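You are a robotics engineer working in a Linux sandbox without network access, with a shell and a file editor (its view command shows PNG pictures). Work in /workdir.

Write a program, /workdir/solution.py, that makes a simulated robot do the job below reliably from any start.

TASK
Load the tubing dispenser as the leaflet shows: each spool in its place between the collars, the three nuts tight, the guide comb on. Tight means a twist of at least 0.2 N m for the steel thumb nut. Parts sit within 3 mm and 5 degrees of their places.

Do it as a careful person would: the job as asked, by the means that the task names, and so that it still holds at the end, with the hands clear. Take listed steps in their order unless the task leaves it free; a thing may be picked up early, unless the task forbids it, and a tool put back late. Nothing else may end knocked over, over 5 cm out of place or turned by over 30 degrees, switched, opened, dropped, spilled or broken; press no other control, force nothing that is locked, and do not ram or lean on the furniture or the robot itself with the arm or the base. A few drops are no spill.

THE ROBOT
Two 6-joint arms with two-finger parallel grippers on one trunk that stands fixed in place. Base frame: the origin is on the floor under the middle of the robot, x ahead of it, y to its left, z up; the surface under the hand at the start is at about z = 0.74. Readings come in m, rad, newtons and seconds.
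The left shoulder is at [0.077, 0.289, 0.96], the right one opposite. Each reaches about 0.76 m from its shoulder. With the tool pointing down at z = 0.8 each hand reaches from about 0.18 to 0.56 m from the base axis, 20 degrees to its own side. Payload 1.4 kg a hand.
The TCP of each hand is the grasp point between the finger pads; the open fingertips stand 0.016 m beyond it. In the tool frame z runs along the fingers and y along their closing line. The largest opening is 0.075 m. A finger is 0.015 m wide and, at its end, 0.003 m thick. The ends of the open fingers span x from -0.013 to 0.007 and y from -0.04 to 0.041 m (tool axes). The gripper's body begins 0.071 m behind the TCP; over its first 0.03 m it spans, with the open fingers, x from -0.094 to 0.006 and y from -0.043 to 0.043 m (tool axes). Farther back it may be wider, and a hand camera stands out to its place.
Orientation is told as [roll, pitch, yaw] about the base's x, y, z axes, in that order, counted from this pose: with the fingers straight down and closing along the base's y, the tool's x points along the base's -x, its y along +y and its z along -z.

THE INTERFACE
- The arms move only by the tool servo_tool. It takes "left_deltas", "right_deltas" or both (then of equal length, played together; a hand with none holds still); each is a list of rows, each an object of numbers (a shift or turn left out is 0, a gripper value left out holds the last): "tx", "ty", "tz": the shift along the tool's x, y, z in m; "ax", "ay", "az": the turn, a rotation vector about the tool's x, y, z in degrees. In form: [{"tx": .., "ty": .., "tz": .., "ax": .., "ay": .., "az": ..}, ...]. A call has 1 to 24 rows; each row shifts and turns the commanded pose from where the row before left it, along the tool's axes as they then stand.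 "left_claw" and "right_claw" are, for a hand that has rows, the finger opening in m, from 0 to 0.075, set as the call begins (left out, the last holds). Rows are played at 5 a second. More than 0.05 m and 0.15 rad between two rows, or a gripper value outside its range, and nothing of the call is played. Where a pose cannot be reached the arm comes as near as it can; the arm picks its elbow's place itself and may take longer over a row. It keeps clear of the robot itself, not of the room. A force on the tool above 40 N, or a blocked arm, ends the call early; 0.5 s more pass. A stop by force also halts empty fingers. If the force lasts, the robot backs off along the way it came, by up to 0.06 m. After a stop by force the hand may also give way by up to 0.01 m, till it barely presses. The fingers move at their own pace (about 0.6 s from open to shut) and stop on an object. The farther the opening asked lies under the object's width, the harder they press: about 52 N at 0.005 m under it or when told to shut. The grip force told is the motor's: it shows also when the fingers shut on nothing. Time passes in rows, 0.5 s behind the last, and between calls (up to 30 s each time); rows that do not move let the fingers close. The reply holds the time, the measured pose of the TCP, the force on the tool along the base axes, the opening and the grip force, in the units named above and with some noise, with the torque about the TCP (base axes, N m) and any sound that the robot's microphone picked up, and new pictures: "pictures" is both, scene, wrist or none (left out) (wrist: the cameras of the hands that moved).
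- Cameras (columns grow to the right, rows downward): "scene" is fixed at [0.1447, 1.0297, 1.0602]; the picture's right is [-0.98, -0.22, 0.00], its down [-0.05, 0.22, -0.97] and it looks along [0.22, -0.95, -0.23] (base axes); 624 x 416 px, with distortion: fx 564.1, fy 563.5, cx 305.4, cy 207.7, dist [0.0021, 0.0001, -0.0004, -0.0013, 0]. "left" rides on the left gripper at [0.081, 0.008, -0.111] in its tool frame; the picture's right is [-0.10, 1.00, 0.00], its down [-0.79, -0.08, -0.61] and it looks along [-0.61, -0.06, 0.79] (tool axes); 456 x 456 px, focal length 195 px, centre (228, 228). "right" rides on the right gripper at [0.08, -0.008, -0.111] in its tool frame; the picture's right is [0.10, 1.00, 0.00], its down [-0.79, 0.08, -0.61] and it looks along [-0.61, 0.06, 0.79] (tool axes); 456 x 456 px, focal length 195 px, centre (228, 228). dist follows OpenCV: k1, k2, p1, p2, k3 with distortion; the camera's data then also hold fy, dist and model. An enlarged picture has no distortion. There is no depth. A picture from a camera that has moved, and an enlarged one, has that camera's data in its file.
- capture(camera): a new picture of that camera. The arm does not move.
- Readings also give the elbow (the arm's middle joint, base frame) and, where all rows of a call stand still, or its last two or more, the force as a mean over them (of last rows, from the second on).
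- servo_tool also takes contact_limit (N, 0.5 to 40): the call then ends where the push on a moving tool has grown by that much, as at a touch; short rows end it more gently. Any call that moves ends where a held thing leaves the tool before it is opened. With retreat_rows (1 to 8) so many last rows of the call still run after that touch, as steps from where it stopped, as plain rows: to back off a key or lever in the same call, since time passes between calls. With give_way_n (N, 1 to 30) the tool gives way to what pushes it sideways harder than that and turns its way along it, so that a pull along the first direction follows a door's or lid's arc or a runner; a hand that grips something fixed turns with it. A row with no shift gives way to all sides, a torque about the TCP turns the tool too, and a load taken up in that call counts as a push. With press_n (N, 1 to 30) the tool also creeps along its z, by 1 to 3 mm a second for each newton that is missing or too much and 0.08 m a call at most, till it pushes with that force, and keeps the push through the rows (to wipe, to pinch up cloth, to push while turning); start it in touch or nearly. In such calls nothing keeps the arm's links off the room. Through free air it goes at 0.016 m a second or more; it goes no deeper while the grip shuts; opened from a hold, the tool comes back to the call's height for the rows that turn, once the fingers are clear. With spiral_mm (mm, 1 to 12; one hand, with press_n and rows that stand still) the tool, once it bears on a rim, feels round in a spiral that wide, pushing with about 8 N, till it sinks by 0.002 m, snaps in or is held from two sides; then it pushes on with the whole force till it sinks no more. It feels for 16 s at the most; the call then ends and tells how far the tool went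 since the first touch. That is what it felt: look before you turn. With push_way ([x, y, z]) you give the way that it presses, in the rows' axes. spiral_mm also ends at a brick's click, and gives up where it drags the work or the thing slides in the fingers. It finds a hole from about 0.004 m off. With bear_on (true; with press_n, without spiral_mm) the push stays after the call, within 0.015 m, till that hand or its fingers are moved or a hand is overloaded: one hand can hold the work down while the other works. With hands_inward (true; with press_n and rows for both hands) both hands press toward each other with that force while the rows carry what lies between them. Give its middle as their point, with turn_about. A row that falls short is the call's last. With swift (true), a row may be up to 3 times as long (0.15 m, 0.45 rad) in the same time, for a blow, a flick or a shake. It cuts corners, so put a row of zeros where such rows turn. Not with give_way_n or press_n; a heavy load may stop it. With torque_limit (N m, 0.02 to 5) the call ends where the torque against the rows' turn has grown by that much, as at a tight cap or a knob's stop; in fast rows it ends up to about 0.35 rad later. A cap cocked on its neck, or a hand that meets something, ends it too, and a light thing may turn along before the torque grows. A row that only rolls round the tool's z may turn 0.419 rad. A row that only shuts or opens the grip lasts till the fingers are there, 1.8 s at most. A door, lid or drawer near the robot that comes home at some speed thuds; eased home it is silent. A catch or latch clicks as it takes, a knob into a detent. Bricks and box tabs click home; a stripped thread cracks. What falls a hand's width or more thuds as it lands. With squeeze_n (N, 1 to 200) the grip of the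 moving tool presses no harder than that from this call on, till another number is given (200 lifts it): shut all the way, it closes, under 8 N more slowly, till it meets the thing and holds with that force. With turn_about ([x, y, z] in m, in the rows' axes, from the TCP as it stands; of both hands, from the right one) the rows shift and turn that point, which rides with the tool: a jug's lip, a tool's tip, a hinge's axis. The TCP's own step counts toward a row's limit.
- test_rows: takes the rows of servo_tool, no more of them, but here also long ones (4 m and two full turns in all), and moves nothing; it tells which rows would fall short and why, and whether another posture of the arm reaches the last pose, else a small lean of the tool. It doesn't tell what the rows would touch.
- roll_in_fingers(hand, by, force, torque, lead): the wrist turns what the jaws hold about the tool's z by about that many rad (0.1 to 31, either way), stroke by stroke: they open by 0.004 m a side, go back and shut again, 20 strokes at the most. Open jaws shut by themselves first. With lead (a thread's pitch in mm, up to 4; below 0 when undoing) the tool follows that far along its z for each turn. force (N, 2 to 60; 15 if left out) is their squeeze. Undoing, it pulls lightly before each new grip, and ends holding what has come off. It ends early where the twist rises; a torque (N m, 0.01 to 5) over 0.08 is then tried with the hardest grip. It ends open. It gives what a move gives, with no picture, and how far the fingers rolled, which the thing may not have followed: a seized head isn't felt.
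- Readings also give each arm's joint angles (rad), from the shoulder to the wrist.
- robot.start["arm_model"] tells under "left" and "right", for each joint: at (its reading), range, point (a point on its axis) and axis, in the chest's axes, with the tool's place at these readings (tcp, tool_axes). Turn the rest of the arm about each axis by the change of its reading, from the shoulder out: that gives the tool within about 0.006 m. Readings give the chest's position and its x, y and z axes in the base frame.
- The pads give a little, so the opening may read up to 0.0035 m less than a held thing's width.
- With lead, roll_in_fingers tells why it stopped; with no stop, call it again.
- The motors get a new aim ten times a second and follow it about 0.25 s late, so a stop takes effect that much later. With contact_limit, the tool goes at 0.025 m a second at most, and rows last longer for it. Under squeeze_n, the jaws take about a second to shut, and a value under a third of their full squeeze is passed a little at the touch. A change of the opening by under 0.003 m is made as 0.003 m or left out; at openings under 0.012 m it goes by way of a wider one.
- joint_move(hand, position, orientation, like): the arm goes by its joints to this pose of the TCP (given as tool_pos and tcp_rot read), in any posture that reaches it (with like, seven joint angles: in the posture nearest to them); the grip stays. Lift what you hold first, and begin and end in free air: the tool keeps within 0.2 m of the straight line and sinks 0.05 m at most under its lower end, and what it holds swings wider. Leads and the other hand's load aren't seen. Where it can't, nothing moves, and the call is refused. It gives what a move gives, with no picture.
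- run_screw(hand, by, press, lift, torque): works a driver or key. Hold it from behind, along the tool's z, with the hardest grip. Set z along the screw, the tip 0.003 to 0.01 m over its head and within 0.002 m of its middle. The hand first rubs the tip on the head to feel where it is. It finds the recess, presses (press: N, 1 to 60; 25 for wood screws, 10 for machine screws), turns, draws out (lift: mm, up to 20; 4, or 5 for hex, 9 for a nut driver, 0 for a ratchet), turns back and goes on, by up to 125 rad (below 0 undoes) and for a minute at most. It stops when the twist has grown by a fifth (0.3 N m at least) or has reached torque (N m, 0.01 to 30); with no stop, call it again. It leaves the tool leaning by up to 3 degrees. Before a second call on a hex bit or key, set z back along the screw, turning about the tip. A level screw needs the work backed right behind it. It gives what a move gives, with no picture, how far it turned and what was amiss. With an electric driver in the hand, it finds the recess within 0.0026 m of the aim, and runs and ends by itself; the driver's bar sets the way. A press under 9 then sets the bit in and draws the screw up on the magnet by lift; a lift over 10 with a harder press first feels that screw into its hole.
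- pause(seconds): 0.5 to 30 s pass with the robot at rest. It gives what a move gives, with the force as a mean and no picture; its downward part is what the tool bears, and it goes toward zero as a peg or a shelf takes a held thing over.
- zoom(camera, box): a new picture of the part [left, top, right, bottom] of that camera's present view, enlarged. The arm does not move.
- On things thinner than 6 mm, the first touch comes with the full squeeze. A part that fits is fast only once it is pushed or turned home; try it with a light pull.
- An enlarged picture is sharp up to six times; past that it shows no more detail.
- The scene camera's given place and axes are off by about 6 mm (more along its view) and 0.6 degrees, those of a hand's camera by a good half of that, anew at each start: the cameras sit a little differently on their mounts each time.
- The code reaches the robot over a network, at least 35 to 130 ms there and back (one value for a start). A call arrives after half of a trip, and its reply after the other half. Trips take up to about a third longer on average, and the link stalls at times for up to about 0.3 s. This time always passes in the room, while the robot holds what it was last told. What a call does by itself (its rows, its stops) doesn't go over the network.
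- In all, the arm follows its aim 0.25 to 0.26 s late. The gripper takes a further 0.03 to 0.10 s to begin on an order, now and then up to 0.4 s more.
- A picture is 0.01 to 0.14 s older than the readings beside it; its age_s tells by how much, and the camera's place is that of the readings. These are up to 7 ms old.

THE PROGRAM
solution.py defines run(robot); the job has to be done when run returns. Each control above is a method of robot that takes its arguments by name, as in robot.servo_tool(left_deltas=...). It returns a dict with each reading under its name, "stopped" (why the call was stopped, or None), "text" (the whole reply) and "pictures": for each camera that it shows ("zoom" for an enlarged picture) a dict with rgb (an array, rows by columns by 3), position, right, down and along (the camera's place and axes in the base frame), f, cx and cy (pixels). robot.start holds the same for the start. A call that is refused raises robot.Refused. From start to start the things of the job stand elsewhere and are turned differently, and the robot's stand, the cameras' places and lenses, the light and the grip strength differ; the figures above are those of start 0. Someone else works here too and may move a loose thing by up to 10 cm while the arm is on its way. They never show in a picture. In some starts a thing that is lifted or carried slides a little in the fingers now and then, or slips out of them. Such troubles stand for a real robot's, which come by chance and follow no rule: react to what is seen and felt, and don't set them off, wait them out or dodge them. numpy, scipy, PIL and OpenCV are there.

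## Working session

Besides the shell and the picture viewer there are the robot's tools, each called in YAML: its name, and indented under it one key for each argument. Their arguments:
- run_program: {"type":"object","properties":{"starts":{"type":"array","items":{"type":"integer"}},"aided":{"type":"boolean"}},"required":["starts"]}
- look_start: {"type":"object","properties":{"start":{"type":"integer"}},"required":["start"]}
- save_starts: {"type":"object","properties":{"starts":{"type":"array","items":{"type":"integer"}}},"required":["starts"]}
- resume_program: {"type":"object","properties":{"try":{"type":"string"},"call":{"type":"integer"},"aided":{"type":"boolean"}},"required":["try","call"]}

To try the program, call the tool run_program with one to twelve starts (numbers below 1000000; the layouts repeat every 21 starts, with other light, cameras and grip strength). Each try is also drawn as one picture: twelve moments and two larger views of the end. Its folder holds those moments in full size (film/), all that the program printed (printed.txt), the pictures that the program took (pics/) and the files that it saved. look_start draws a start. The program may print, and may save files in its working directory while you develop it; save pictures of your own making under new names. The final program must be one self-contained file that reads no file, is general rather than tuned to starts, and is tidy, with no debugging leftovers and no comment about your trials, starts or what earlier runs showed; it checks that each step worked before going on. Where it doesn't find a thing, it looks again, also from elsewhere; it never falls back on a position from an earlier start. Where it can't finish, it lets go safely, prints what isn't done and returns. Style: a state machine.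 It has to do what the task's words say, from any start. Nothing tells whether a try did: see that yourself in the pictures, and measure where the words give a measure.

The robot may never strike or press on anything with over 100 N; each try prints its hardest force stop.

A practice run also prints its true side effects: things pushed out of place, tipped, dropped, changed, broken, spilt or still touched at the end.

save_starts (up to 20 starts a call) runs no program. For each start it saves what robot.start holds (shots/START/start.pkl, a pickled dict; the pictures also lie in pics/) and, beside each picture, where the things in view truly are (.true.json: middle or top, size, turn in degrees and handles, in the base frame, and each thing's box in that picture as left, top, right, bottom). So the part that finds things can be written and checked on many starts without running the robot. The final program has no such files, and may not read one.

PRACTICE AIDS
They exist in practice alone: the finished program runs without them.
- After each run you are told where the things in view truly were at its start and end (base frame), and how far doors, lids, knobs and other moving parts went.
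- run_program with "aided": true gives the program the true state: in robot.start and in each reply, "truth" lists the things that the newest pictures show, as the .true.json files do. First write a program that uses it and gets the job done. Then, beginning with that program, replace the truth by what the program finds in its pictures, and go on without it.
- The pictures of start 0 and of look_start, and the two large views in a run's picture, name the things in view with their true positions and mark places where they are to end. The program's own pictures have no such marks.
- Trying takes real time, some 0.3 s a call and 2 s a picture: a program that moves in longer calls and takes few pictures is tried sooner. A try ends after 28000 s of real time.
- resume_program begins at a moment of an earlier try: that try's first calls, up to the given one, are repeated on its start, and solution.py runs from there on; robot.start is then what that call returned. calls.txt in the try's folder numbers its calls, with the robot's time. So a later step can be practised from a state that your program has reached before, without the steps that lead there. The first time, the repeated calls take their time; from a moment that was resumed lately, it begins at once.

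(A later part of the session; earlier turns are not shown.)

run_program:
  starts: [104,127,128,129,130,131,132,133,134,135,136,137]

```text
start 104: the program ran to its end; ended at 1619 s after 704 calls; force stops 0; side effects: none; picture: runs/049_start104/film.png
truly, at the start (base frame, m): brass foot collar middle [0.331, -0.306, 0.75], turned -84.0 degrees; brass foot collar middle [0.337, -0.367, 0.75], turned -84.0 degrees; brass foot collar middle [0.343, -0.429, 0.75], turned -84.0 degrees; black tubing spool middle [0.451, 0.333, 0.762], turned -39.0 degrees; red tubing spool middle [0.339, 0.278, 0.762], turned 161.0 degrees; blue tubing spool middle [0.534, 0.304, 0.762], turned 1.0 degrees; black spacer middle [0.393, -0.3, 0.753], turned -84.0 degrees; black spacer middle [0.399, -0.361, 0.753], turned -84.0 degrees; black spacer middle [0.405, -0.423, 0.753], turned -84.0 degrees; yellow tubing spool middle [0.506, 0.221, 0.762], turned -119.0 degrees; green tubing spool middle [0.368, 0.362, 0.762], turned -79.0 degrees; orange tubing spool middle [0.422, 0.25, 0.762], turned -159.0 degrees; white brake collar middle [0.455, -0.294, 0.75], turned -84.0 degrees; white brake collar middle [0.461, -0.355, 0.75], turned -84.0 degrees; white brake collar middle [0.467, -0.417, 0.75], turned -84.0 degrees; top bar middle [0.379, -0.005, 0.746], turned -83.0 degrees
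truly, at the end (base frame, m): brass foot collar middle [0.489, -0.118, 0.758], turned -60.0 degrees; brass foot collar middle [0.489, -0.03, 0.758], turned -15.0 degrees; brass foot collar middle [0.49, 0.058, 0.758], turned -26.0 degrees; black tubing spool middle [0.491, 0.058, 0.782], turned -75.0 degrees; red tubing spool middle [0.489, -0.03, 0.782], turned 127.0 degrees; blue tubing spool middle [0.489, -0.118, 0.782], turned -45.0 degrees; black spacer middle [0.488, -0.118, 0.809], turned -61.0 degrees; black spacer middle [0.489, -0.03, 0.809], turned -41.0 degrees; black spacer middle [0.491, 0.058, 0.809], turned -25.0 degrees; yellow tubing spool middle [0.491, 0.058, 0.836], turned -139.0 degrees; green tubing spool middle [0.489, -0.03, 0.836], turned -129.0 degrees; orange tubing spool middle [0.488, -0.118, 0.836], turned 163.0 degrees; white brake collar middle [0.488, -0.118, 0.86], turned -63.0 degrees; white brake collar middle [0.491, 0.058, 0.86], turned -31.0 degrees; white brake collar middle [0.489, -0.03, 0.86], turned -36.0 degrees; top bar middle [0.489, -0.031, 0.873], turned -91.0 degrees
Trouble in pick, with 1 parts on: the right arm was stopped in row 5 (right hand): the held thing left the tool; the commanded pose is now the measured one.
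Trouble in run_down, with 19 parts on: the right arm was stopped in row 22 (right hand): the held thing left the tool; the commanded pose is now the measured one.
The dispenser is loaded.

start 127: the program ran to its end; ended at 1817 s after 805 calls; force stops 0; side effects: none; picture: runs/049_start127/film.png
truly, at the start (base frame, m): brass foot collar middle [0.385, -0.141, 0.75], turned -98.0 degrees; brass foot collar middle [0.376, -0.202, 0.75], turned -98.0 degrees; brass foot collar middle [0.367, -0.264, 0.75], turned -98.0 degrees; black tubing spool middle [0.392, 0.416, 0.762], turned 4.0 degrees; red tubing spool middle [0.347, 0.3, 0.762], turned -156.0 degrees; blue tubing spool middle [0.472, 0.451, 0.762], turned 44.0 degrees; black spacer middle [0.446, -0.15, 0.753], turned -98.0 degrees; black spacer middle [0.437, -0.211, 0.753], turned -98.0 degrees; black spacer middle [0.428, -0.273, 0.753], turned -98.0 degrees; yellow tubing spool middle [0.508, 0.371, 0.762], turned -76.0 degrees; green tubing spool middle [0.311, 0.381, 0.762], turned -36.0 degrees; orange tubing spool middle [0.427, 0.335, 0.762], turned -116.0 degrees; white brake collar middle [0.508, -0.159, 0.75], turned -98.0 degrees; white brake collar middle [0.499, -0.22, 0.75], turned -98.0 degrees; white brake collar middle [0.49, -0.282, 0.75], turned -98.0 degrees; top bar middle [0.285, 0.059, 0.746], turned -86.0 degrees
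truly, at the end (base frame, m): brass foot collar middle [0.435, 0.158, 0.758], turned -64.0 degrees; brass foot collar middle [0.437, 0.07, 0.758], turned -70.0 degrees; black tubing spool middle [0.436, 0.158, 0.782], turned -34.0 degrees; red tubing spool middle [0.437, 0.07, 0.782], turned 173.0 degrees; blue tubing spool middle [0.439, -0.018, 0.782], turned -15.0 degrees; black spacer middle [0.436, 0.158, 0.809], turned -68.0 degrees; black spacer middle [0.438, 0.07, 0.809], turned -69.0 degrees; black spacer middle [0.439, -0.018, 0.809], turned -66.0 degrees; yellow tubing spool middle [0.436, 0.158, 0.836], turned -106.0 degrees; green tubing spool middle [0.437, 0.07, 0.836], turned -83.0 degrees; orange tubing spool middle [0.439, -0.018, 0.836], turned -161.0 degrees; white brake collar middle [0.437, 0.07, 0.86], turned -70.0 degrees; white brake collar middle [0.439, -0.018, 0.86], turned -74.0 degrees; white brake collar middle [0.436, 0.158, 0.86], turned -51.0 degrees; top bar middle [0.437, 0.071, 0.873], turned -89.0 degrees; tube guide comb middle [0.387, 0.069, 0.767], turned -89.0 degrees
Trouble in run_down, with 19 parts on: the fingers did not get the nut.
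Trouble in run_down, with 19 parts on: the left arm was stopped in row 17 (left hand): the held thing left the tool; the commanded pose is now the measured one.
Trouble in run_down, with 19 parts on: the right arm was stopped in row 23 (right hand): the held thing left the tool; the commanded pose is now the measured one.
Trouble in run_down, with 19 parts on: the left arm was stopped in row 19 (left hand): the held thing left the tool; the commanded pose is now the measured one.
The dispenser is loaded.

start 128: the program ran to its end; ended at 1708 s after 754 calls; force stops 0; side effects: none; picture: runs/049_start128/film.png
truly, at the start (base frame, m): brass foot collar middle [0.401, -0.223, 0.75], turned -101.0 degrees; brass foot collar middle [0.389, -0.284, 0.75], turned -101.0 degrees; brass foot collar middle [0.378, -0.345, 0.75], turned -101.0 degrees; black tubing spool middle [0.528, 0.359, 0.762], turned -16.0 degrees; red tubing spool middle [0.446, 0.266, 0.762], turned -176.0 degrees; blue tubing spool middle [0.616, 0.365, 0.762], turned 24.0 degrees; black spacer middle [0.462, -0.235, 0.753], turned -101.0 degrees; black spacer middle [0.45, -0.295, 0.753], turned -101.0 degrees; black spacer middle [0.439, -0.356, 0.753], turned -101.0 degrees; yellow tubing spool middle [0.622, 0.277, 0.762], turned -96.0 degrees; green tubing spool middle [0.44, 0.354, 0.762], turned -56.0 degrees; orange tubing spool middle [0.534, 0.271, 0.762], turned -136.0 degrees; white brake collar middle [0.523, -0.246, 0.75], turned -101.0 degrees; white brake collar middle [0.511, -0.307, 0.75], turned -101.0 degrees; white brake collar middle [0.5, -0.368, 0.75], turned -101.0 degrees; top bar middle [0.676, -0.073, 0.746], turned 89.0 degrees
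truly, at the end (base frame, m): brass foot collar middle [0.538, -0.067, 0.758], turned -86.0 degrees; brass foot collar middle [0.534, 0.021, 0.758], turned -56.0 degrees; black tubing spool middle [0.529, 0.109, 0.782], turned -43.0 degrees; red tubing spool middle [0.534, 0.021, 0.782], turned 167.0 degrees; blue tubing spool middle [0.538, -0.067, 0.782], turned 5.0 degrees; black spacer middle [0.53, 0.109, 0.809], turned -68.0 degrees; black spacer middle [0.534, 0.021, 0.809], turned -65.0 degrees; black spacer middle [0.538, -0.066, 0.809], turned -63.0 degrees; yellow tubing spool middle [0.529, 0.109, 0.836], turned -114.0 degrees; green tubing spool middle [0.533, 0.021, 0.836], turned -92.0 degrees; orange tubing spool middle [0.537, -0.067, 0.836], turned -168.0 degrees; white brake collar middle [0.529, 0.109, 0.86], turned -72.0 degrees; white brake collar middle [0.538, -0.066, 0.86], turned -72.0 degrees; white brake collar middle [0.534, 0.021, 0.86], turned -56.0 degrees; top bar middle [0.534, 0.021, 0.873], turned 92.0 degrees; tube guide comb middle [0.484, 0.018, 0.767], turned -87.0 degrees
Trouble in pick, with 4 parts on: the spool has slid too far in the fingers.
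The dispenser is loaded.

start 129: the program ran to its end; ended at 2107 s after 958 calls; force stops 0; side effects: none; picture: runs/049_start129/film.png
truly, at the start (base frame, m): brass foot collar middle [0.421, -0.114, 0.75], turned -76.0 degrees; brass foot collar middle [0.436, -0.174, 0.75], turned -76.0 degrees; brass foot collar middle [0.451, -0.234, 0.75], turned -76.0 degrees; black tubing spool middle [0.437, 0.495, 0.762], turned -30.0 degrees; red tubing spool middle [0.335, 0.425, 0.762], turned 170.0 degrees; blue tubing spool middle [0.524, 0.48, 0.762], turned 10.0 degrees; black spacer middle [0.482, -0.099, 0.753], turned -76.0 degrees; black spacer middle [0.496, -0.159, 0.753], turned -76.0 degrees; black spacer middle [0.511, -0.22, 0.753], turned -76.0 degrees; yellow tubing spool middle [0.508, 0.393, 0.762], turned -110.0 degrees; green tubing spool middle [0.351, 0.511, 0.762], turned -70.0 degrees; orange tubing spool middle [0.422, 0.409, 0.762], turned -150.0 degrees; white brake collar middle [0.542, -0.084, 0.75], turned -76.0 degrees; white brake collar middle [0.557, -0.145, 0.75], turned -76.0 degrees; white brake collar middle [0.571, -0.205, 0.75], turned -76.0 degrees; top bar middle [0.34, 0.153, 0.746], turned -89.0 degrees
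truly, at the end (base frame, m): brass foot collar middle [0.438, 0.258, 0.758], turned -30.0 degrees; brass foot collar middle [0.438, 0.171, 0.758], turned 93.0 degrees; black tubing spool middle [0.438, 0.259, 0.782], turned -63.0 degrees; red tubing spool middle [0.438, 0.17, 0.782], turned 128.0 degrees; blue tubing spool middle [0.439, 0.082, 0.782], turned -40.0 degrees; black spacer middle [0.437, 0.259, 0.809], turned -38.0 degrees; black spacer middle [0.438, 0.171, 0.809], turned -46.0 degrees; black spacer middle [0.439, 0.083, 0.809], turned -41.0 degrees; yellow tubing spool middle [0.438, 0.259, 0.836], turned -127.0 degrees; green tubing spool middle [0.438, 0.171, 0.836], turned -124.0 degrees; orange tubing spool middle [0.439, 0.082, 0.836], turned 162.0 degrees; white brake collar middle [0.437, 0.259, 0.86], turned -43.0 degrees; white brake collar middle [0.439, 0.082, 0.86], turned -48.0 degrees; white brake collar middle [0.439, 0.17, 0.86], turned -16.0 degrees; top bar middle [0.438, 0.171, 0.873], turned -90.0 degrees; tube guide comb middle [0.388, 0.17, 0.767], turned -89.0 degrees
Trouble in carry, with 1 parts on: the left arm was stopped in row 8 (left hand): the held thing left the tool; the commanded pose is now the measured one.
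Trouble in pick, with 1 parts on: the right arm was stopped in row 5 (right hand): the held thing left the tool; the commanded pose is now the measured one.
Trouble in carry, with 2 parts on: the right arm was stopped in row 8 (right hand): the held thing left the tool; the commanded pose is now the measured one.
Trouble in set_aside, with 2 parts on: the right arm was stopped in row 10 (right hand): the held thing left the tool; the commanded pose is now the measured one.
Trouble in set_aside, with 11 parts on: the left arm was stopped in row 5 (left hand): the held thing left the tool; the commanded pose is now the measured one.
The dispenser is loaded.

start 130: the program ran to its end; ended at 1413 s after 631 calls; force stops 0; side effects: none; picture: runs/049_start130/film.png
truly, at the start (base frame, m): brass foot collar middle [0.359, -0.244, 0.75], turned -90.0 degrees; brass foot collar middle [0.359, -0.306, 0.75], turned -90.0 degrees; brass foot collar middle [0.359, -0.368, 0.75], turned -90.0 degrees; black tubing spool middle [0.409, 0.387, 0.762], turned -27.0 degrees; red tubing spool middle [0.311, 0.311, 0.762], turned 173.0 degrees; blue tubing spool middle [0.497, 0.376, 0.762], turned 13.0 degrees; black spacer middle [0.421, -0.244, 0.753], turned -90.0 degrees; black spacer middle [0.421, -0.306, 0.753], turned -90.0 degrees; black spacer middle [0.421, -0.368, 0.753], turned -90.0 degrees; yellow tubing spool middle [0.486, 0.289, 0.762], turned -107.0 degrees; green tubing spool middle [0.322, 0.398, 0.762], turned -67.0 degrees; orange tubing spool middle [0.398, 0.3, 0.762], turned -147.0 degrees; white brake collar middle [0.483, -0.244, 0.75], turned -90.0 degrees; white brake collar middle [0.483, -0.306, 0.75], turned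 -90.0 degrees; white brake collar middle [0.483, -0.368, 0.75], turned -90.0 degrees; top bar middle [0.559, -0.027, 0.746], turned -80.0 degrees
truly, at the end (base frame, m): brass foot collar middle [0.441, 0.108, 0.758], turned -53.0 degrees; brass foot collar middle [0.44, 0.02, 0.758], turned -47.0 degrees; black tubing spool middle [0.44, 0.107, 0.782], turned -68.0 degrees; red tubing spool middle [0.44, 0.02, 0.782], turned 131.0 degrees; blue tubing spool middle [0.44, -0.069, 0.782], turned -41.0 degrees; black spacer middle [0.44, 0.107, 0.809], turned -51.0 degrees; black spacer middle [0.44, 0.02, 0.809], turned -45.0 degrees; black spacer middle [0.44, -0.068, 0.809], turned -45.0 degrees; yellow tubing spool middle [0.44, 0.108, 0.836], turned -132.0 degrees; green tubing spool middle [0.44, 0.019, 0.836], turned -125.0 degrees; orange tubing spool middle [0.44, -0.069, 0.836], turned 169.0 degrees; white brake collar middle [0.441, 0.02, 0.86], turned -57.0 degrees; white brake collar middle [0.44, -0.068, 0.86], turned -56.0 degrees; white brake collar middle [0.44, 0.108, 0.86], turned -31.0 degrees; top bar middle [0.44, 0.02, 0.873], turned -90.0 degrees; tube guide comb middle [0.39, 0.019, 0.767], turned 90.0 degrees
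The dispenser is loaded.

start 131: the program ran to its end; ended at 1542 s after 674 calls; force stops 0; side effects: none; picture: runs/049_start131/film.png
truly, at the start (base frame, m): brass foot collar middle [0.416, -0.252, 0.75], turned -80.0 degrees; brass foot collar middle [0.426, -0.313, 0.75], turned -80.0 degrees; brass foot collar middle [0.437, -0.374, 0.75], turned -80.0 degrees; black tubing spool middle [0.529, 0.414, 0.762], turned -10.0 degrees; red tubing spool middle [0.458, 0.312, 0.762], turned -170.0 degrees; blue tubing spool middle [0.616, 0.429, 0.762], turned 30.0 degrees; black spacer middle [0.477, -0.241, 0.753], turned -80.0 degrees; black spacer middle [0.487, -0.302, 0.753], turned -80.0 degrees; black spacer middle [0.498, -0.364, 0.753], turned -80.0 degrees; yellow tubing spool middle [0.631, 0.342, 0.762], turned -90.0 degrees; green tubing spool middle [0.443, 0.398, 0.762], turned -50.0 degrees; orange tubing spool middle [0.545, 0.327, 0.762], turned -130.0 degrees; white brake collar middle [0.538, -0.231, 0.75], turned -80.0 degrees; white brake collar middle [0.548, -0.292, 0.75], turned -80.0 degrees; white brake collar middle [0.559, -0.353, 0.75], turned -80.0 degrees; top bar middle [0.42, 0.043, 0.746], turned 78.0 degrees
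truly, at the end (base frame, m): brass foot collar middle [0.537, 0.108, 0.758], turned -44.0 degrees; brass foot collar middle [0.537, 0.02, 0.758], turned -32.0 degrees; brass foot collar middle [0.538, -0.068, 0.758], turned -41.0 degrees; black tubing spool middle [0.536, 0.108, 0.782], turned -48.0 degrees; red tubing spool middle [0.537, 0.02, 0.782], turned 160.0 degrees; blue tubing spool middle [0.538, -0.068, 0.782], turned -36.0 degrees; black spacer middle [0.537, 0.108, 0.809], turned -45.0 degrees; black spacer middle [0.537, 0.02, 0.809], turned -42.0 degrees; black spacer middle [0.537, -0.068, 0.809], turned -40.0 degrees; yellow tubing spool middle [0.537, 0.108, 0.836], turned -116.0 degrees; green tubing spool middle [0.537, 0.02, 0.836], turned -94.0 degrees; orange tubing spool middle [0.538, -0.068, 0.836], turned -170.0 degrees; white brake collar middle [0.537, 0.107, 0.86], turned -47.0 degrees; white brake collar middle [0.537, 0.02, 0.86], turned -46.0 degrees; white brake collar middle [0.538, -0.068, 0.86], turned -41.0 degrees; top bar middle [0.537, 0.02, 0.873], turned 90.0 degrees
The dispenser is loaded.

start 132: the program ran to its end; ended at 1562 s after 707 calls; force stops 0; side effects: none; picture: runs/049_start132/film.png
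truly, at the start (base frame, m): brass foot collar middle [0.463, -0.094, 0.75], turned -91.0 degrees; brass foot collar middle [0.462, -0.156, 0.75], turned -91.0 degrees; brass foot collar middle [0.46, -0.218, 0.75], turned -91.0 degrees; black tubing spool middle [0.492, 0.474, 0.762], turned -31.0 degrees; red tubing spool middle [0.389, 0.404, 0.762], turned 169.0 degrees; blue tubing spool middle [0.579, 0.458, 0.762], turned 9.0 degrees; black spacer middle [0.525, -0.096, 0.753], turned -91.0 degrees; black spacer middle [0.524, -0.158, 0.753], turned -91.0 degrees; black spacer middle [0.522, -0.22, 0.753], turned -91.0 degrees; yellow tubing spool middle [0.562, 0.371, 0.762], turned -111.0 degrees; green tubing spool middle [0.406, 0.491, 0.762], turned -71.0 degrees; orange tubing spool middle [0.476, 0.388, 0.762], turned -151.0 degrees; white brake collar middle [0.587, -0.097, 0.75], turned -91.0 degrees; white brake collar middle [0.586, -0.159, 0.75], turned -91.0 degrees; white brake collar middle [0.584, -0.221, 0.75], turned -91.0 degrees; top bar middle [0.364, 0.06, 0.746], turned -98.0 degrees
truly, at the end (base frame, m): brass foot collar middle [0.49, 0.208, 0.758], turned -59.0 degrees; brass foot collar middle [0.489, 0.119, 0.758], turned -66.0 degrees; black tubing spool middle [0.49, 0.207, 0.782], turned -72.0 degrees; red tubing spool middle [0.489, 0.119, 0.782], turned 128.0 degrees; blue tubing spool middle [0.489, 0.031, 0.782], turned -41.0 degrees; black spacer middle [0.49, 0.208, 0.809], turned -65.0 degrees; black spacer middle [0.489, 0.12, 0.809], turned -66.0 degrees; black spacer middle [0.489, 0.032, 0.809], turned -63.0 degrees; yellow tubing spool middle [0.49, 0.207, 0.836], turned -132.0 degrees; green tubing spool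 middle [0.489, 0.119, 0.836], turned -124.0 degrees; orange tubing spool middle [0.489, 0.031, 0.836], turned 164.0 degrees; white brake collar middle [0.489, 0.207, 0.86], turned -81.0 degrees; white brake collar middle [0.489, 0.12, 0.86], turned -64.0 degrees; white brake collar middle [0.489, 0.031, 0.86], turned -63.0 degrees; top bar middle [0.489, 0.12, 0.873], turned -91.0 degrees; tube guide comb middle [0.439, 0.119, 0.767], turned -90.0 degrees
The dispenser is loaded.

start 133: the program ran to its end; ended at 1753 s after 750 calls; force stops 0; side effects: none; picture: runs/049_start133/film.png
truly, at the start (base frame, m): brass foot collar middle [0.377, -0.26, 0.75], turned -89.0 degrees; brass foot collar middle [0.379, -0.322, 0.75], turned -89.0 degrees; brass foot collar middle [0.38, -0.383, 0.75], turned -89.0 degrees; black tubing spool middle [0.369, 0.319, 0.762], turned -18.0 degrees; red tubing spool middle [0.284, 0.228, 0.762], turned -178.0 degrees; blue tubing spool middle [0.457, 0.322, 0.762], turned 22.0 degrees; black spacer middle [0.439, -0.258, 0.753], turned -89.0 degrees; black spacer middle [0.441, -0.32, 0.753], turned -89.0 degrees; black spacer middle [0.442, -0.382, 0.753], turned -89.0 degrees; yellow tubing spool middle [0.46, 0.234, 0.762], turned -98.0 degrees; green tubing spool middle [0.281, 0.316, 0.762], turned -58.0 degrees; orange tubing spool middle [0.372, 0.231, 0.762], turned -138.0 degrees; white brake collar middle [0.501, -0.257, 0.75], turned -89.0 degrees; white brake collar middle [0.503, -0.319, 0.75], turned -89.0 degrees; white brake collar middle [0.504, -0.381, 0.75], turned -89.0 degrees; top bar middle [0.274, -0.056, 0.746], turned -99.0 degrees
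truly, at the end (base frame, m): brass foot collar middle [0.39, -0.031, 0.758], turned -54.0 degrees; brass foot collar middle [0.39, 0.058, 0.758], turned -35.0 degrees; black tubing spool middle [0.39, 0.058, 0.782], turned -58.0 degrees; red tubing spool middle [0.39, -0.03, 0.782], turned 143.0 degrees; blue tubing spool middle [0.389, -0.118, 0.782], turned -32.0 degrees; black spacer middle [0.39, -0.03, 0.809], turned -55.0 degrees; black spacer middle [0.39, -0.118, 0.809], turned -66.0 degrees; black spacer middle [0.391, 0.058, 0.809], turned -22.0 degrees; yellow tubing spool middle [0.39, 0.058, 0.836], turned -126.0 degrees; green tubing spool middle [0.39, -0.031, 0.836], turned -155.0 degrees; orange tubing spool middle [0.389, -0.118, 0.836], turned -177.0 degrees; white brake collar middle [0.39, -0.03, 0.86], turned -54.0 degrees; white brake collar middle [0.389, -0.119, 0.86], turned -57.0 degrees; white brake collar middle [0.39, 0.058, 0.86], turned -40.0 degrees; top bar middle [0.39, -0.031, 0.873], turned -91.0 degrees; tube guide comb middle [0.34, -0.03, 0.767], turned -90.0 degrees
Trouble in carry, with 2 parts on: the right arm was stopped in row 6 (right hand): the held thing left the tool; the commanded pose is now the measured one.
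Trouble in set_aside, with 19 parts on: the left arm was stopped in row 6 (left hand): the held thing left the tool; the commanded pose is now the measured one.
The dispenser is loaded.

start 134: the program ran to its end; ended at 1577 s after 675 calls; force stops 0; side effects: none; picture: runs/049_start134/film.png
truly, at the start (base frame, m): brass foot collar middle [0.389, -0.282, 0.75], turned -74.0 degrees; brass foot collar middle [0.407, -0.341, 0.75], turned -74.0 degrees; brass foot collar middle [0.424, -0.401, 0.75], turned -74.0 degrees; black tubing spool middle [0.465, 0.411, 0.762], turned -6.0 degrees; red tubing spool middle [0.401, 0.304, 0.762], turned -166.0 degrees; blue tubing spool middle [0.55, 0.432, 0.762], turned 34.0 degrees; black spacer middle [0.449, -0.264, 0.753], turned -74.0 degrees; black spacer middle [0.466, -0.324, 0.753], turned -74.0 degrees; black spacer middle [0.483, -0.384, 0.753], turned -74.0 degrees; yellow tubing spool middle [0.571, 0.347, 0.762], turned -86.0 degrees; green tubing spool middle [0.379, 0.389, 0.762], turned -46.0 degrees; orange tubing spool middle [0.486, 0.325, 0.762], turned -126.0 degrees; white brake collar middle [0.508, -0.247, 0.75], turned -74.0 degrees; white brake collar middle [0.526, -0.307, 0.75], turned -74.0 degrees; white brake collar middle [0.543, -0.366, 0.75], turned -74.0 degrees; top bar middle [0.658, 0.07, 0.746], turned 86.0 degrees
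truly, at the end (base frame, m): brass foot collar middle [0.491, 0.108, 0.758], turned -26.0 degrees; brass foot collar middle [0.49, 0.02, 0.758], turned -31.0 degrees; brass foot collar middle [0.49, -0.068, 0.758], turned -30.0 degrees; black tubing spool middle [0.491, 0.108, 0.782], turned -47.0 degrees; red tubing spool middle [0.49, 0.02, 0.782], turned 160.0 degrees; blue tubing spool middle [0.49, -0.068, 0.782], turned -24.0 degrees; black spacer middle [0.491, 0.108, 0.809], turned -34.0 degrees; black spacer middle [0.491, -0.068, 0.809], turned -41.0 degrees; black spacer middle [0.491, 0.02, 0.809], turned -28.0 degrees; yellow tubing spool middle [0.491, 0.108, 0.836], turned -117.0 degrees; green tubing spool middle [0.491, 0.02, 0.836], turned -97.0 degrees; orange tubing spool middle [0.491, -0.068, 0.836], turned -171.0 degrees; white brake collar middle [0.491, 0.108, 0.86], turned -32.0 degrees; white brake collar middle [0.491, -0.068, 0.86], turned -40.0 degrees; white brake collar middle [0.49, 0.02, 0.86], turned -29.0 degrees; top bar middle [0.49, 0.02, 0.873], turned 90.0 degrees
Trouble in tow, with 15 parts on: the bar is not where it was drawn to.
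Trouble in run_down, with 19 parts on: the right arm was stopped in row 22 (right hand): the held thing left the tool; the commanded pose is now the measured one.
The dispenser is loaded.

start 135: the program ran to its end; ended at 1555 s after 889 calls; force stops 0; side effects: none; picture: runs/049_start135/film.png
truly, at the start (base frame, m): brass foot collar middle [0.498, -0.128, 0.75], turned -109.0 degrees; brass foot collar middle [0.478, -0.187, 0.75], turned -109.0 degrees; brass foot collar middle [0.459, -0.246, 0.75], turned -109.0 degrees; black tubing spool middle [0.485, 0.445, 0.762], turned -29.0 degrees; red tubing spool middle [0.384, 0.371, 0.762], turned 171.0 degrees; blue tubing spool middle [0.572, 0.431, 0.762], turned 11.0 degrees; black spacer middle [0.557, -0.148, 0.753], turned -109.0 degrees; black spacer middle [0.537, -0.207, 0.753], turned -109.0 degrees; black spacer middle [0.517, -0.266, 0.753], turned -109.0 degrees; yellow tubing spool middle [0.558, 0.344, 0.762], turned -109.0 degrees; green tubing spool middle [0.398, 0.458, 0.762], turned -69.0 degrees; orange tubing spool middle [0.471, 0.358, 0.762], turned -149.0 degrees; white brake collar middle [0.616, -0.168, 0.75], turned -109.0 degrees; white brake collar middle [0.596, -0.227, 0.75], turned -109.0 degrees; white brake collar middle [0.576, -0.285, 0.75], turned -109.0 degrees; top bar middle [0.422, 0.113, 0.746], turned -95.0 degrees
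truly, at the end (base frame, m): brass foot collar middle [0.54, 0.032, 0.758], turned -59.0 degrees; brass foot collar middle [0.54, 0.12, 0.758], turned -73.0 degrees; black tubing spool middle [0.54, 0.207, 0.782], turned -60.0 degrees; red tubing spool middle [0.54, 0.12, 0.782], turned 139.0 degrees; blue tubing spool middle [0.54, 0.032, 0.782], turned -33.0 degrees; black spacer middle [0.54, 0.208, 0.809], turned -77.0 degrees; black spacer middle [0.54, 0.12, 0.809], turned -77.0 degrees; black spacer middle [0.54, 0.032, 0.809], turned -78.0 degrees; yellow tubing spool middle [0.54, 0.208, 0.836], turned -125.0 degrees; green tubing spool middle [0.541, 0.12, 0.836], turned -118.0 degrees; orange tubing spool middle [0.54, 0.031, 0.836], turned 173.0 degrees; white brake collar middle [0.54, 0.12, 0.86], turned -72.0 degrees; white brake collar middle [0.54, 0.032, 0.86], turned -80.0 degrees; white brake collar middle [0.54, 0.208, 0.86], turned -32.0 degrees; top bar middle [0.463, 0.107, 0.752], turned -90.0 degrees; tube guide comb middle [0.341, 0.074, 0.755], turned -81.0 degrees
Trouble in approach, with 1 parts on: the brass collar is not where it was.
Trouble in carry, with 15 parts on: the left arm was stopped in row 7 (left hand): the held thing left the tool; the commanded pose is now the measured one.
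Trouble in choose, with 15 parts on: the bar or its place is out of reach.
Trouble in choose, with 15 parts on: no bar is to be found.
Trouble in choose, with 15 parts on: the bar or its place is out of reach.
Trouble in choose, with 15 parts on: no bar is to be found.
Trouble in choose, with 15 parts on: the bar or its place is out of reach.
Trouble in choose, with 15 parts on: no bar is to be found.
Trouble in choose, with 15 parts on: the bar or its place is out of reach.
Trouble in choose, with 15 parts on: no bar is to be found.
Trouble in choose, with 15 parts on: the bar or its place is out of reach.
Trouble in choose, with 15 parts on: no bar is to be found.
Trouble in choose, with 15 parts on: the bar or its place is out of reach.
Trouble in choose, with 15 parts on: no bar is to be found.
Not done. Not in place: bar, nut, nut, nut, comb. Nuts not tight: 3.

start 136: the program ran to its end; ended at 1662 s after 726 calls; force stops 0; side effects: none; picture: runs/049_start136/film.png
truly, at the start (base frame, m): brass foot collar middle [0.465, -0.223, 0.75], turned -111.0 degrees; brass foot collar middle [0.442, -0.28, 0.75], turned -111.0 degrees; brass foot collar middle [0.419, -0.338, 0.75], turned -111.0 degrees; black tubing spool middle [0.366, 0.383, 0.762], turned -20.0 degrees; red tubing spool middle [0.278, 0.295, 0.762], turned -180.0 degrees; blue tubing spool middle [0.454, 0.383, 0.762], turned 20.0 degrees; black spacer middle [0.522, -0.245, 0.753], turned -111.0 degrees; black spacer middle [0.5, -0.303, 0.753], turned -111.0 degrees; black spacer middle [0.477, -0.361, 0.753], turned -111.0 degrees; yellow tubing spool middle [0.454, 0.295, 0.762], turned -100.0 degrees; green tubing spool middle [0.278, 0.383, 0.762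], turned -60.0 degrees; orange tubing spool middle [0.366, 0.295, 0.762], turned -140.0 degrees; white brake collar middle [0.58, -0.268, 0.75], turned -111.0 degrees; white brake collar middle [0.557, -0.326, 0.75], turned -111.0 degrees; white brake collar middle [0.535, -0.383, 0.75], turned -111.0 degrees; top bar middle [0.319, -0.029, 0.746], turned 101.0 degrees
truly, at the end (base frame, m): brass foot collar middle [0.439, 0.109, 0.758], turned -74.0 degrees; brass foot collar middle [0.439, 0.02, 0.758], turned -73.0 degrees; brass foot collar middle [0.439, -0.067, 0.758], turned -78.0 degrees; black tubing spool middle [0.439, 0.108, 0.782], turned -74.0 degrees; red tubing spool middle [0.439, 0.02, 0.782], turned 163.0 degrees; blue tubing spool middle [0.439, -0.068, 0.782], turned -38.0 degrees; black spacer middle [0.439, 0.02, 0.809], turned -77.0 degrees; black spacer middle [0.439, 0.109, 0.809], turned -64.0 degrees; black spacer middle [0.439, -0.068, 0.809], turned -72.0 degrees; yellow tubing spool middle [0.439, 0.108, 0.836], turned -127.0 degrees; green tubing spool middle [0.439, 0.02, 0.836], turned -159.0 degrees; orange tubing spool middle [0.439, -0.068, 0.836], turned 175.0 degrees; white brake collar middle [0.439, 0.02, 0.86], turned -73.0 degrees; white brake collar middle [0.439, -0.068, 0.86], turned -79.0 degrees; white brake collar middle [0.439, 0.108, 0.86], turned -55.0 degrees; top bar middle [0.439, 0.02, 0.873], turned 90.0 degrees
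Trouble in run_down, with 19 parts on: the right arm was stopped in row 22 (right hand): the held thing left the tool; the commanded pose is now the measured one.
Trouble in run_down, with 19 parts on: the right arm was stopped in row 23 (right hand): the held thing left the tool; the commanded pose is now the measured one.
The dispenser is loaded.

start 137: the program ran to its end; ended at 1587 s after 714 calls; force stops 0; side effects: none; picture: runs/049_start137/film.png
truly, at the start (base frame, m): brass foot collar middle [0.437, -0.207, 0.75], turned -96.0 degrees; brass foot collar middle [0.431, -0.269, 0.75], turned -96.0 degrees; brass foot collar middle [0.425, -0.331, 0.75], turned -96.0 degrees; black tubing spool middle [0.541, 0.392, 0.762], turned -15.0 degrees; red tubing spool middle [0.46, 0.297, 0.762], turned -175.0 degrees; blue tubing spool middle [0.629, 0.399, 0.762], turned 25.0 degrees; black spacer middle [0.499, -0.213, 0.753], turned -96.0 degrees; black spacer middle [0.493, -0.275, 0.753], turned -96.0 degrees; black spacer middle [0.487, -0.337, 0.753], turned -96.0 degrees; yellow tubing spool middle [0.636, 0.311, 0.762], turned -95.0 degrees; green tubing spool middle [0.453, 0.385, 0.762], turned -55.0 degrees; orange tubing spool middle [0.548, 0.304, 0.762], turned -135.0 degrees; white brake collar middle [0.561, -0.219, 0.75], turned -96.0 degrees; white brake collar middle [0.555, -0.281, 0.75], turned -96.0 degrees; white brake collar middle [0.548, -0.343, 0.75], turned -96.0 degrees; top bar middle [0.425, -0.023, 0.746], turned -80.0 degrees
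truly, at the end (base frame, m): brass foot collar middle [0.534, 0.108, 0.758], turned -62.0 degrees; brass foot collar middle [0.536, 0.02, 0.758], turned -77.0 degrees; black tubing spool middle [0.534, 0.108, 0.782], turned -52.0 degrees; red tubing spool middle [0.536, 0.02, 0.782], turned 157.0 degrees; blue tubing spool middle [0.539, -0.068, 0.782], turned 10.0 degrees; black spacer middle [0.533, 0.108, 0.809], turned -66.0 degrees; black spacer middle [0.536, 0.02, 0.809], turned -63.0 degrees; black spacer middle [0.538, -0.067, 0.809], turned -62.0 degrees; yellow tubing spool middle [0.533, 0.109, 0.836], turned -116.0 degrees; green tubing spool middle [0.536, 0.02, 0.836], turned -96.0 degrees; orange tubing spool middle [0.539, -0.068, 0.836], turned -170.0 degrees; white brake collar middle [0.534, 0.109, 0.86], turned -63.0 degrees; white brake collar middle [0.539, -0.068, 0.86], turned -71.0 degrees; white brake collar middle [0.536, 0.021, 0.86], turned -55.0 degrees; top bar middle [0.536, 0.02, 0.873], turned -88.0 degrees; tube guide comb middle [0.486, 0.019, 0.767], turned -88.0 degrees
Trouble in approach, with 1 parts on: the brass collar is not where it was.
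The dispenser is loaded.
```

```bash
cd /workdir; cmp solution.py tmp/final_049.py && echo "solution.py is the tested file"; ls runs/049_start135/film; grep -n "left the tool" runs/049_start135/calls.txt | cut -c1-200; ls runs/049_start135/pics | wc -l; head -5 runs/049_start135/calls.txt | cut -c1-200
```

```text
solution.py is the tested file
00_0s.png
01_57s.png
02_98s.png
03_159s.png
04_234s.png
05_376s.png
06_525s.png
07_765s.png
08_897s.png
09_1111s.png
10_1303s.png
11_1555s.png
752
1 2.5 s servo_tool
2 4.4 s servo_tool
3 4.5 s capture
4 12.6 s servo_tool
5 12.6 s capture
```

View /workdir/runs/049_start135/film.png

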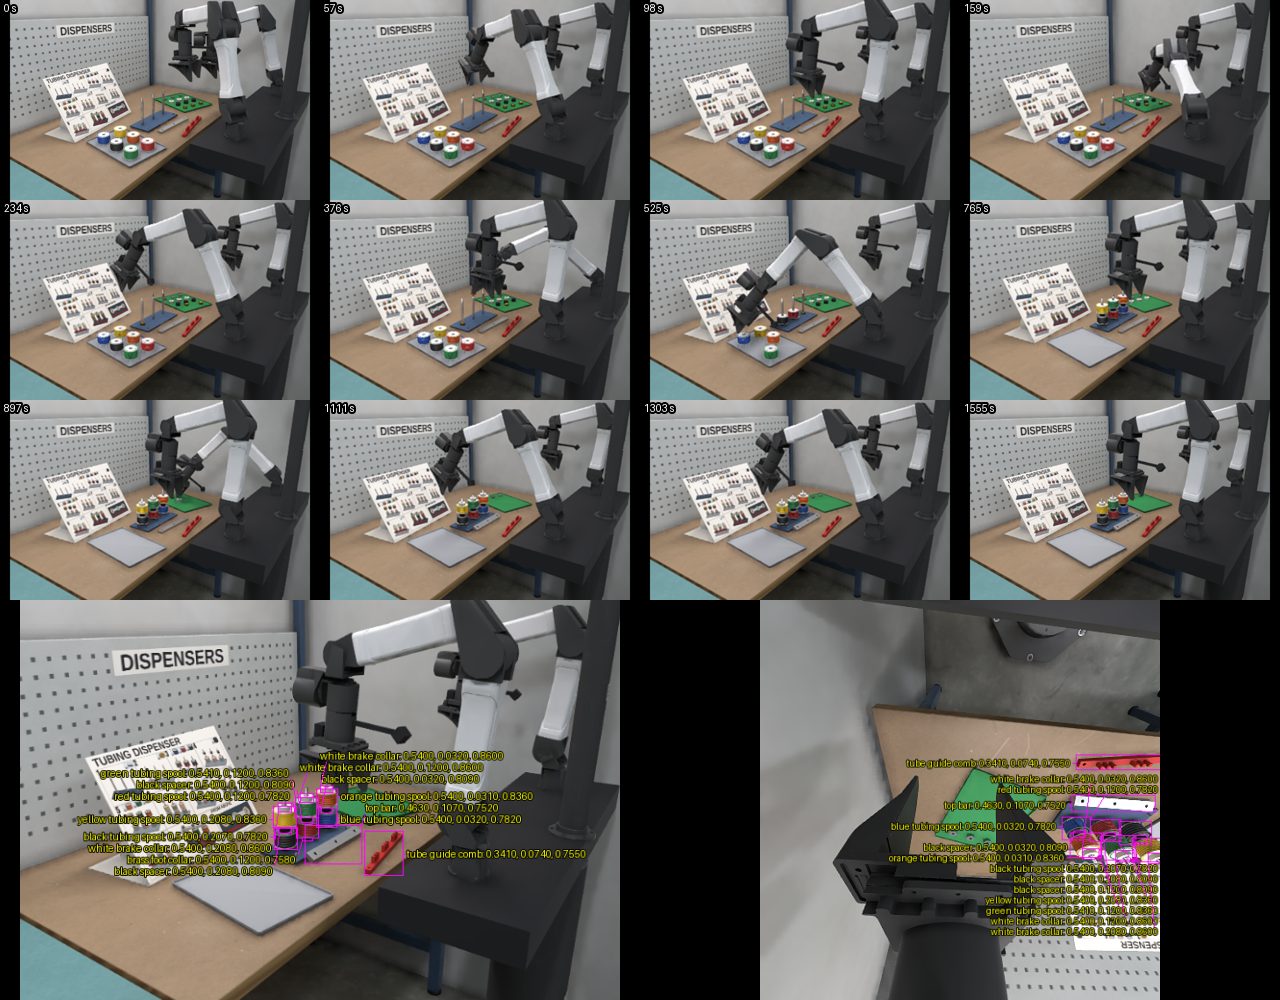

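```bash
cd /workdir && cmp solution.py tmp/final_049.py && echo same && wc -l solution.py && python3 -m py_compile solution.py && echo compiled && grep -n -i -E "open\(|pickle|truth|np\.load|np\.save|imwrite|imread|REC|debug|start [0-9]|trial|earlier run|TODO" solution.py | head -40; grep -n "^import\|^from" solution.py; ls; ls -d */ | head -30
```

```text
same
2202 solution.py
compiled
5:corrected by fitting the things' edges to each picture. A state machine takes the leaflet's
125:    """Tool pose, and a point on and the direction of each joint's axis; side is 1 on the left."""
258:    """Edge samples as rows of: point, tangent, outward direction, colour that falls off outward."""
406:    def correct(self, step):
408:            member.correct(step[member.index])
438:    def correct(self, step):
499:    def correct(self, step):
560:    """For each pixel, cosine and sine of twice the edge's direction, scaled by how clear the edge is."""
601:    def jacobian(self, directions):
602:        """How far each sample moves along its direction in the picture with each error of the belief."""
603:        push = np.einsum("ni,nij->nj", directions, self.slopes)
613:        """Rates the merits of the samples of one thing by their mean in each of four directions of the picture,
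685:        """The correction, within the belief's doubt, that best lays the things' edges on the picture's."""
713:        """Gauss-Newton steps from the correction total on; gives the new total, information and scores."""
728:            self.belief.correct(step)
736:        """Corrects the belief by the things that the picture bears out; gives (score, samples) of each.
746:                self.belief.correct(step)
754:            self.belief.correct(-total)
1215:        """Corrects the belief by a view; gives the score and the number of samples of each thing in it."""
1228:        """Corrects the belief by a view; gives how well it shows a thing, or that together with what it bears."""
1583:    def direct(self, parts, goals):
1739:            return self.recover if self.troubles <= MOST_TROUBLES else self.give_up
1788:    def recover(self):
1847:        self.plan = self.planner.direct(self.candidates(), goals)
8:import contextlib
9:import functools
10:import itertools
12:import cv2
13:import numpy as np
__pycache__
dev
pics
runs
shots
solution.py
src
start0
tmp
__pycache__/
dev/
pics/
runs/
shots/
src/
start0/
tmp/
```

```bash
cd /workdir && grep -n "#" solution.py | cut -c1-190 | head -150; sed -n 1,40p solution.py
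```

```text
21:# ---------------------------------------------------------------- frames (4 x 4 matrices)
109:# ---------------------------------------------------------------- kinematics of one arm
180:# ---------------------------------------------------------------- shapes
385:# ---------------------------------------------------------------- what is believed of arms and things
544:# ---------------------------------------------------------------- fitting edges to a picture
759:# ---------------------------------------------------------------- finding things anywhere on the table
978:# ---------------------------------------------------------------- moving an arm
1175:# ---------------------------------------------------------------- the bench: seeing things and keeping clear of them
1432:# ---------------------------------------------------------------- choosing arm and grasp
1705:# ---------------------------------------------------------------- the state machine
"""Loads the tubing dispenser as its leaflet shows.

The arms are soft and their readings are degrees off, so all fine work is steered by the hand
cameras: one Kalman filter holds the errors of both arms and the poses of all things, and is
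corrected by fitting the things' edges to each picture. A state machine takes the leaflet's
steps one by one, and checks each before it goes on.
"""
import contextlib
import functools
import itertools

import cv2
import numpy as np

MM = 0.001
DEG = np.pi / 180
UP = np.array([0.0, 0.0, 1.0])
TABLE = 0.74


# ---------------------------------------------------------------- frames (4 x 4 matrices)

def rot(vector):
    return cv2.Rodrigues(np.array(vector, float))[0]


def rotvec(matrix):
    return cv2.Rodrigues(np.ascontiguousarray(matrix[:3, :3]))[0].ravel()


def frame(place=(0, 0, 0), axes=np.eye(3)):
    pose = np.eye(4)
    pose[:3, :3], pose[:3, 3] = axes, place
    return pose


def standing(x, y, z, yaw=0.0):
    return frame((x, y, z), rot(UP * yaw))
```

```bash
cd /workdir && ls runs | tail -14; d=$(ls -d runs/*049*135* 2>/dev/null | head -1); echo $d; ls $d | head; cat $d/printed.txt | cut -c1-200 | tail -40; wc -l $d/calls.txt; ls $d/pics | wc -l
```

```text
047_start126
048_start122
049_start104
049_start127
049_start128
049_start129
049_start130
049_start131
049_start132
049_start133
049_start134
049_start135
049_start136
049_start137
runs/049_start135
calls.txt
film
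film.png
pics
printed.txt
solution.py
Trouble in approach, with 1 parts on: the brass collar is not where it was.
Trouble in carry, with 15 parts on: the left arm was stopped in row 7 (left hand): the held thing left the tool; the commanded pose is now the measured one.
Trouble in choose, with 15 parts on: the bar or its place is out of reach.
Trouble in choose, with 15 parts on: no bar is to be found.
Trouble in choose, with 15 parts on: the bar or its place is out of reach.
Trouble in choose, with 15 parts on: no bar is to be found.
Trouble in choose, with 15 parts on: the bar or its place is out of reach.
Trouble in choose, with 15 parts on: no bar is to be found.
Trouble in choose, with 15 parts on: the bar or its place is out of reach.
Trouble in choose, with 15 parts on: no bar is to be found.
Trouble in choose, with 15 parts on: the bar or its place is out of reach.
Trouble in choose, with 15 parts on: no bar is to be found.
Trouble in choose, with 15 parts on: the bar or its place is out of reach.
Trouble in choose, with 15 parts on: no bar is to be found.
Not done. Not in place: bar, nut, nut, nut, comb. Nuts not tight: 3.
889 runs/049_start135/calls.txt
752
```

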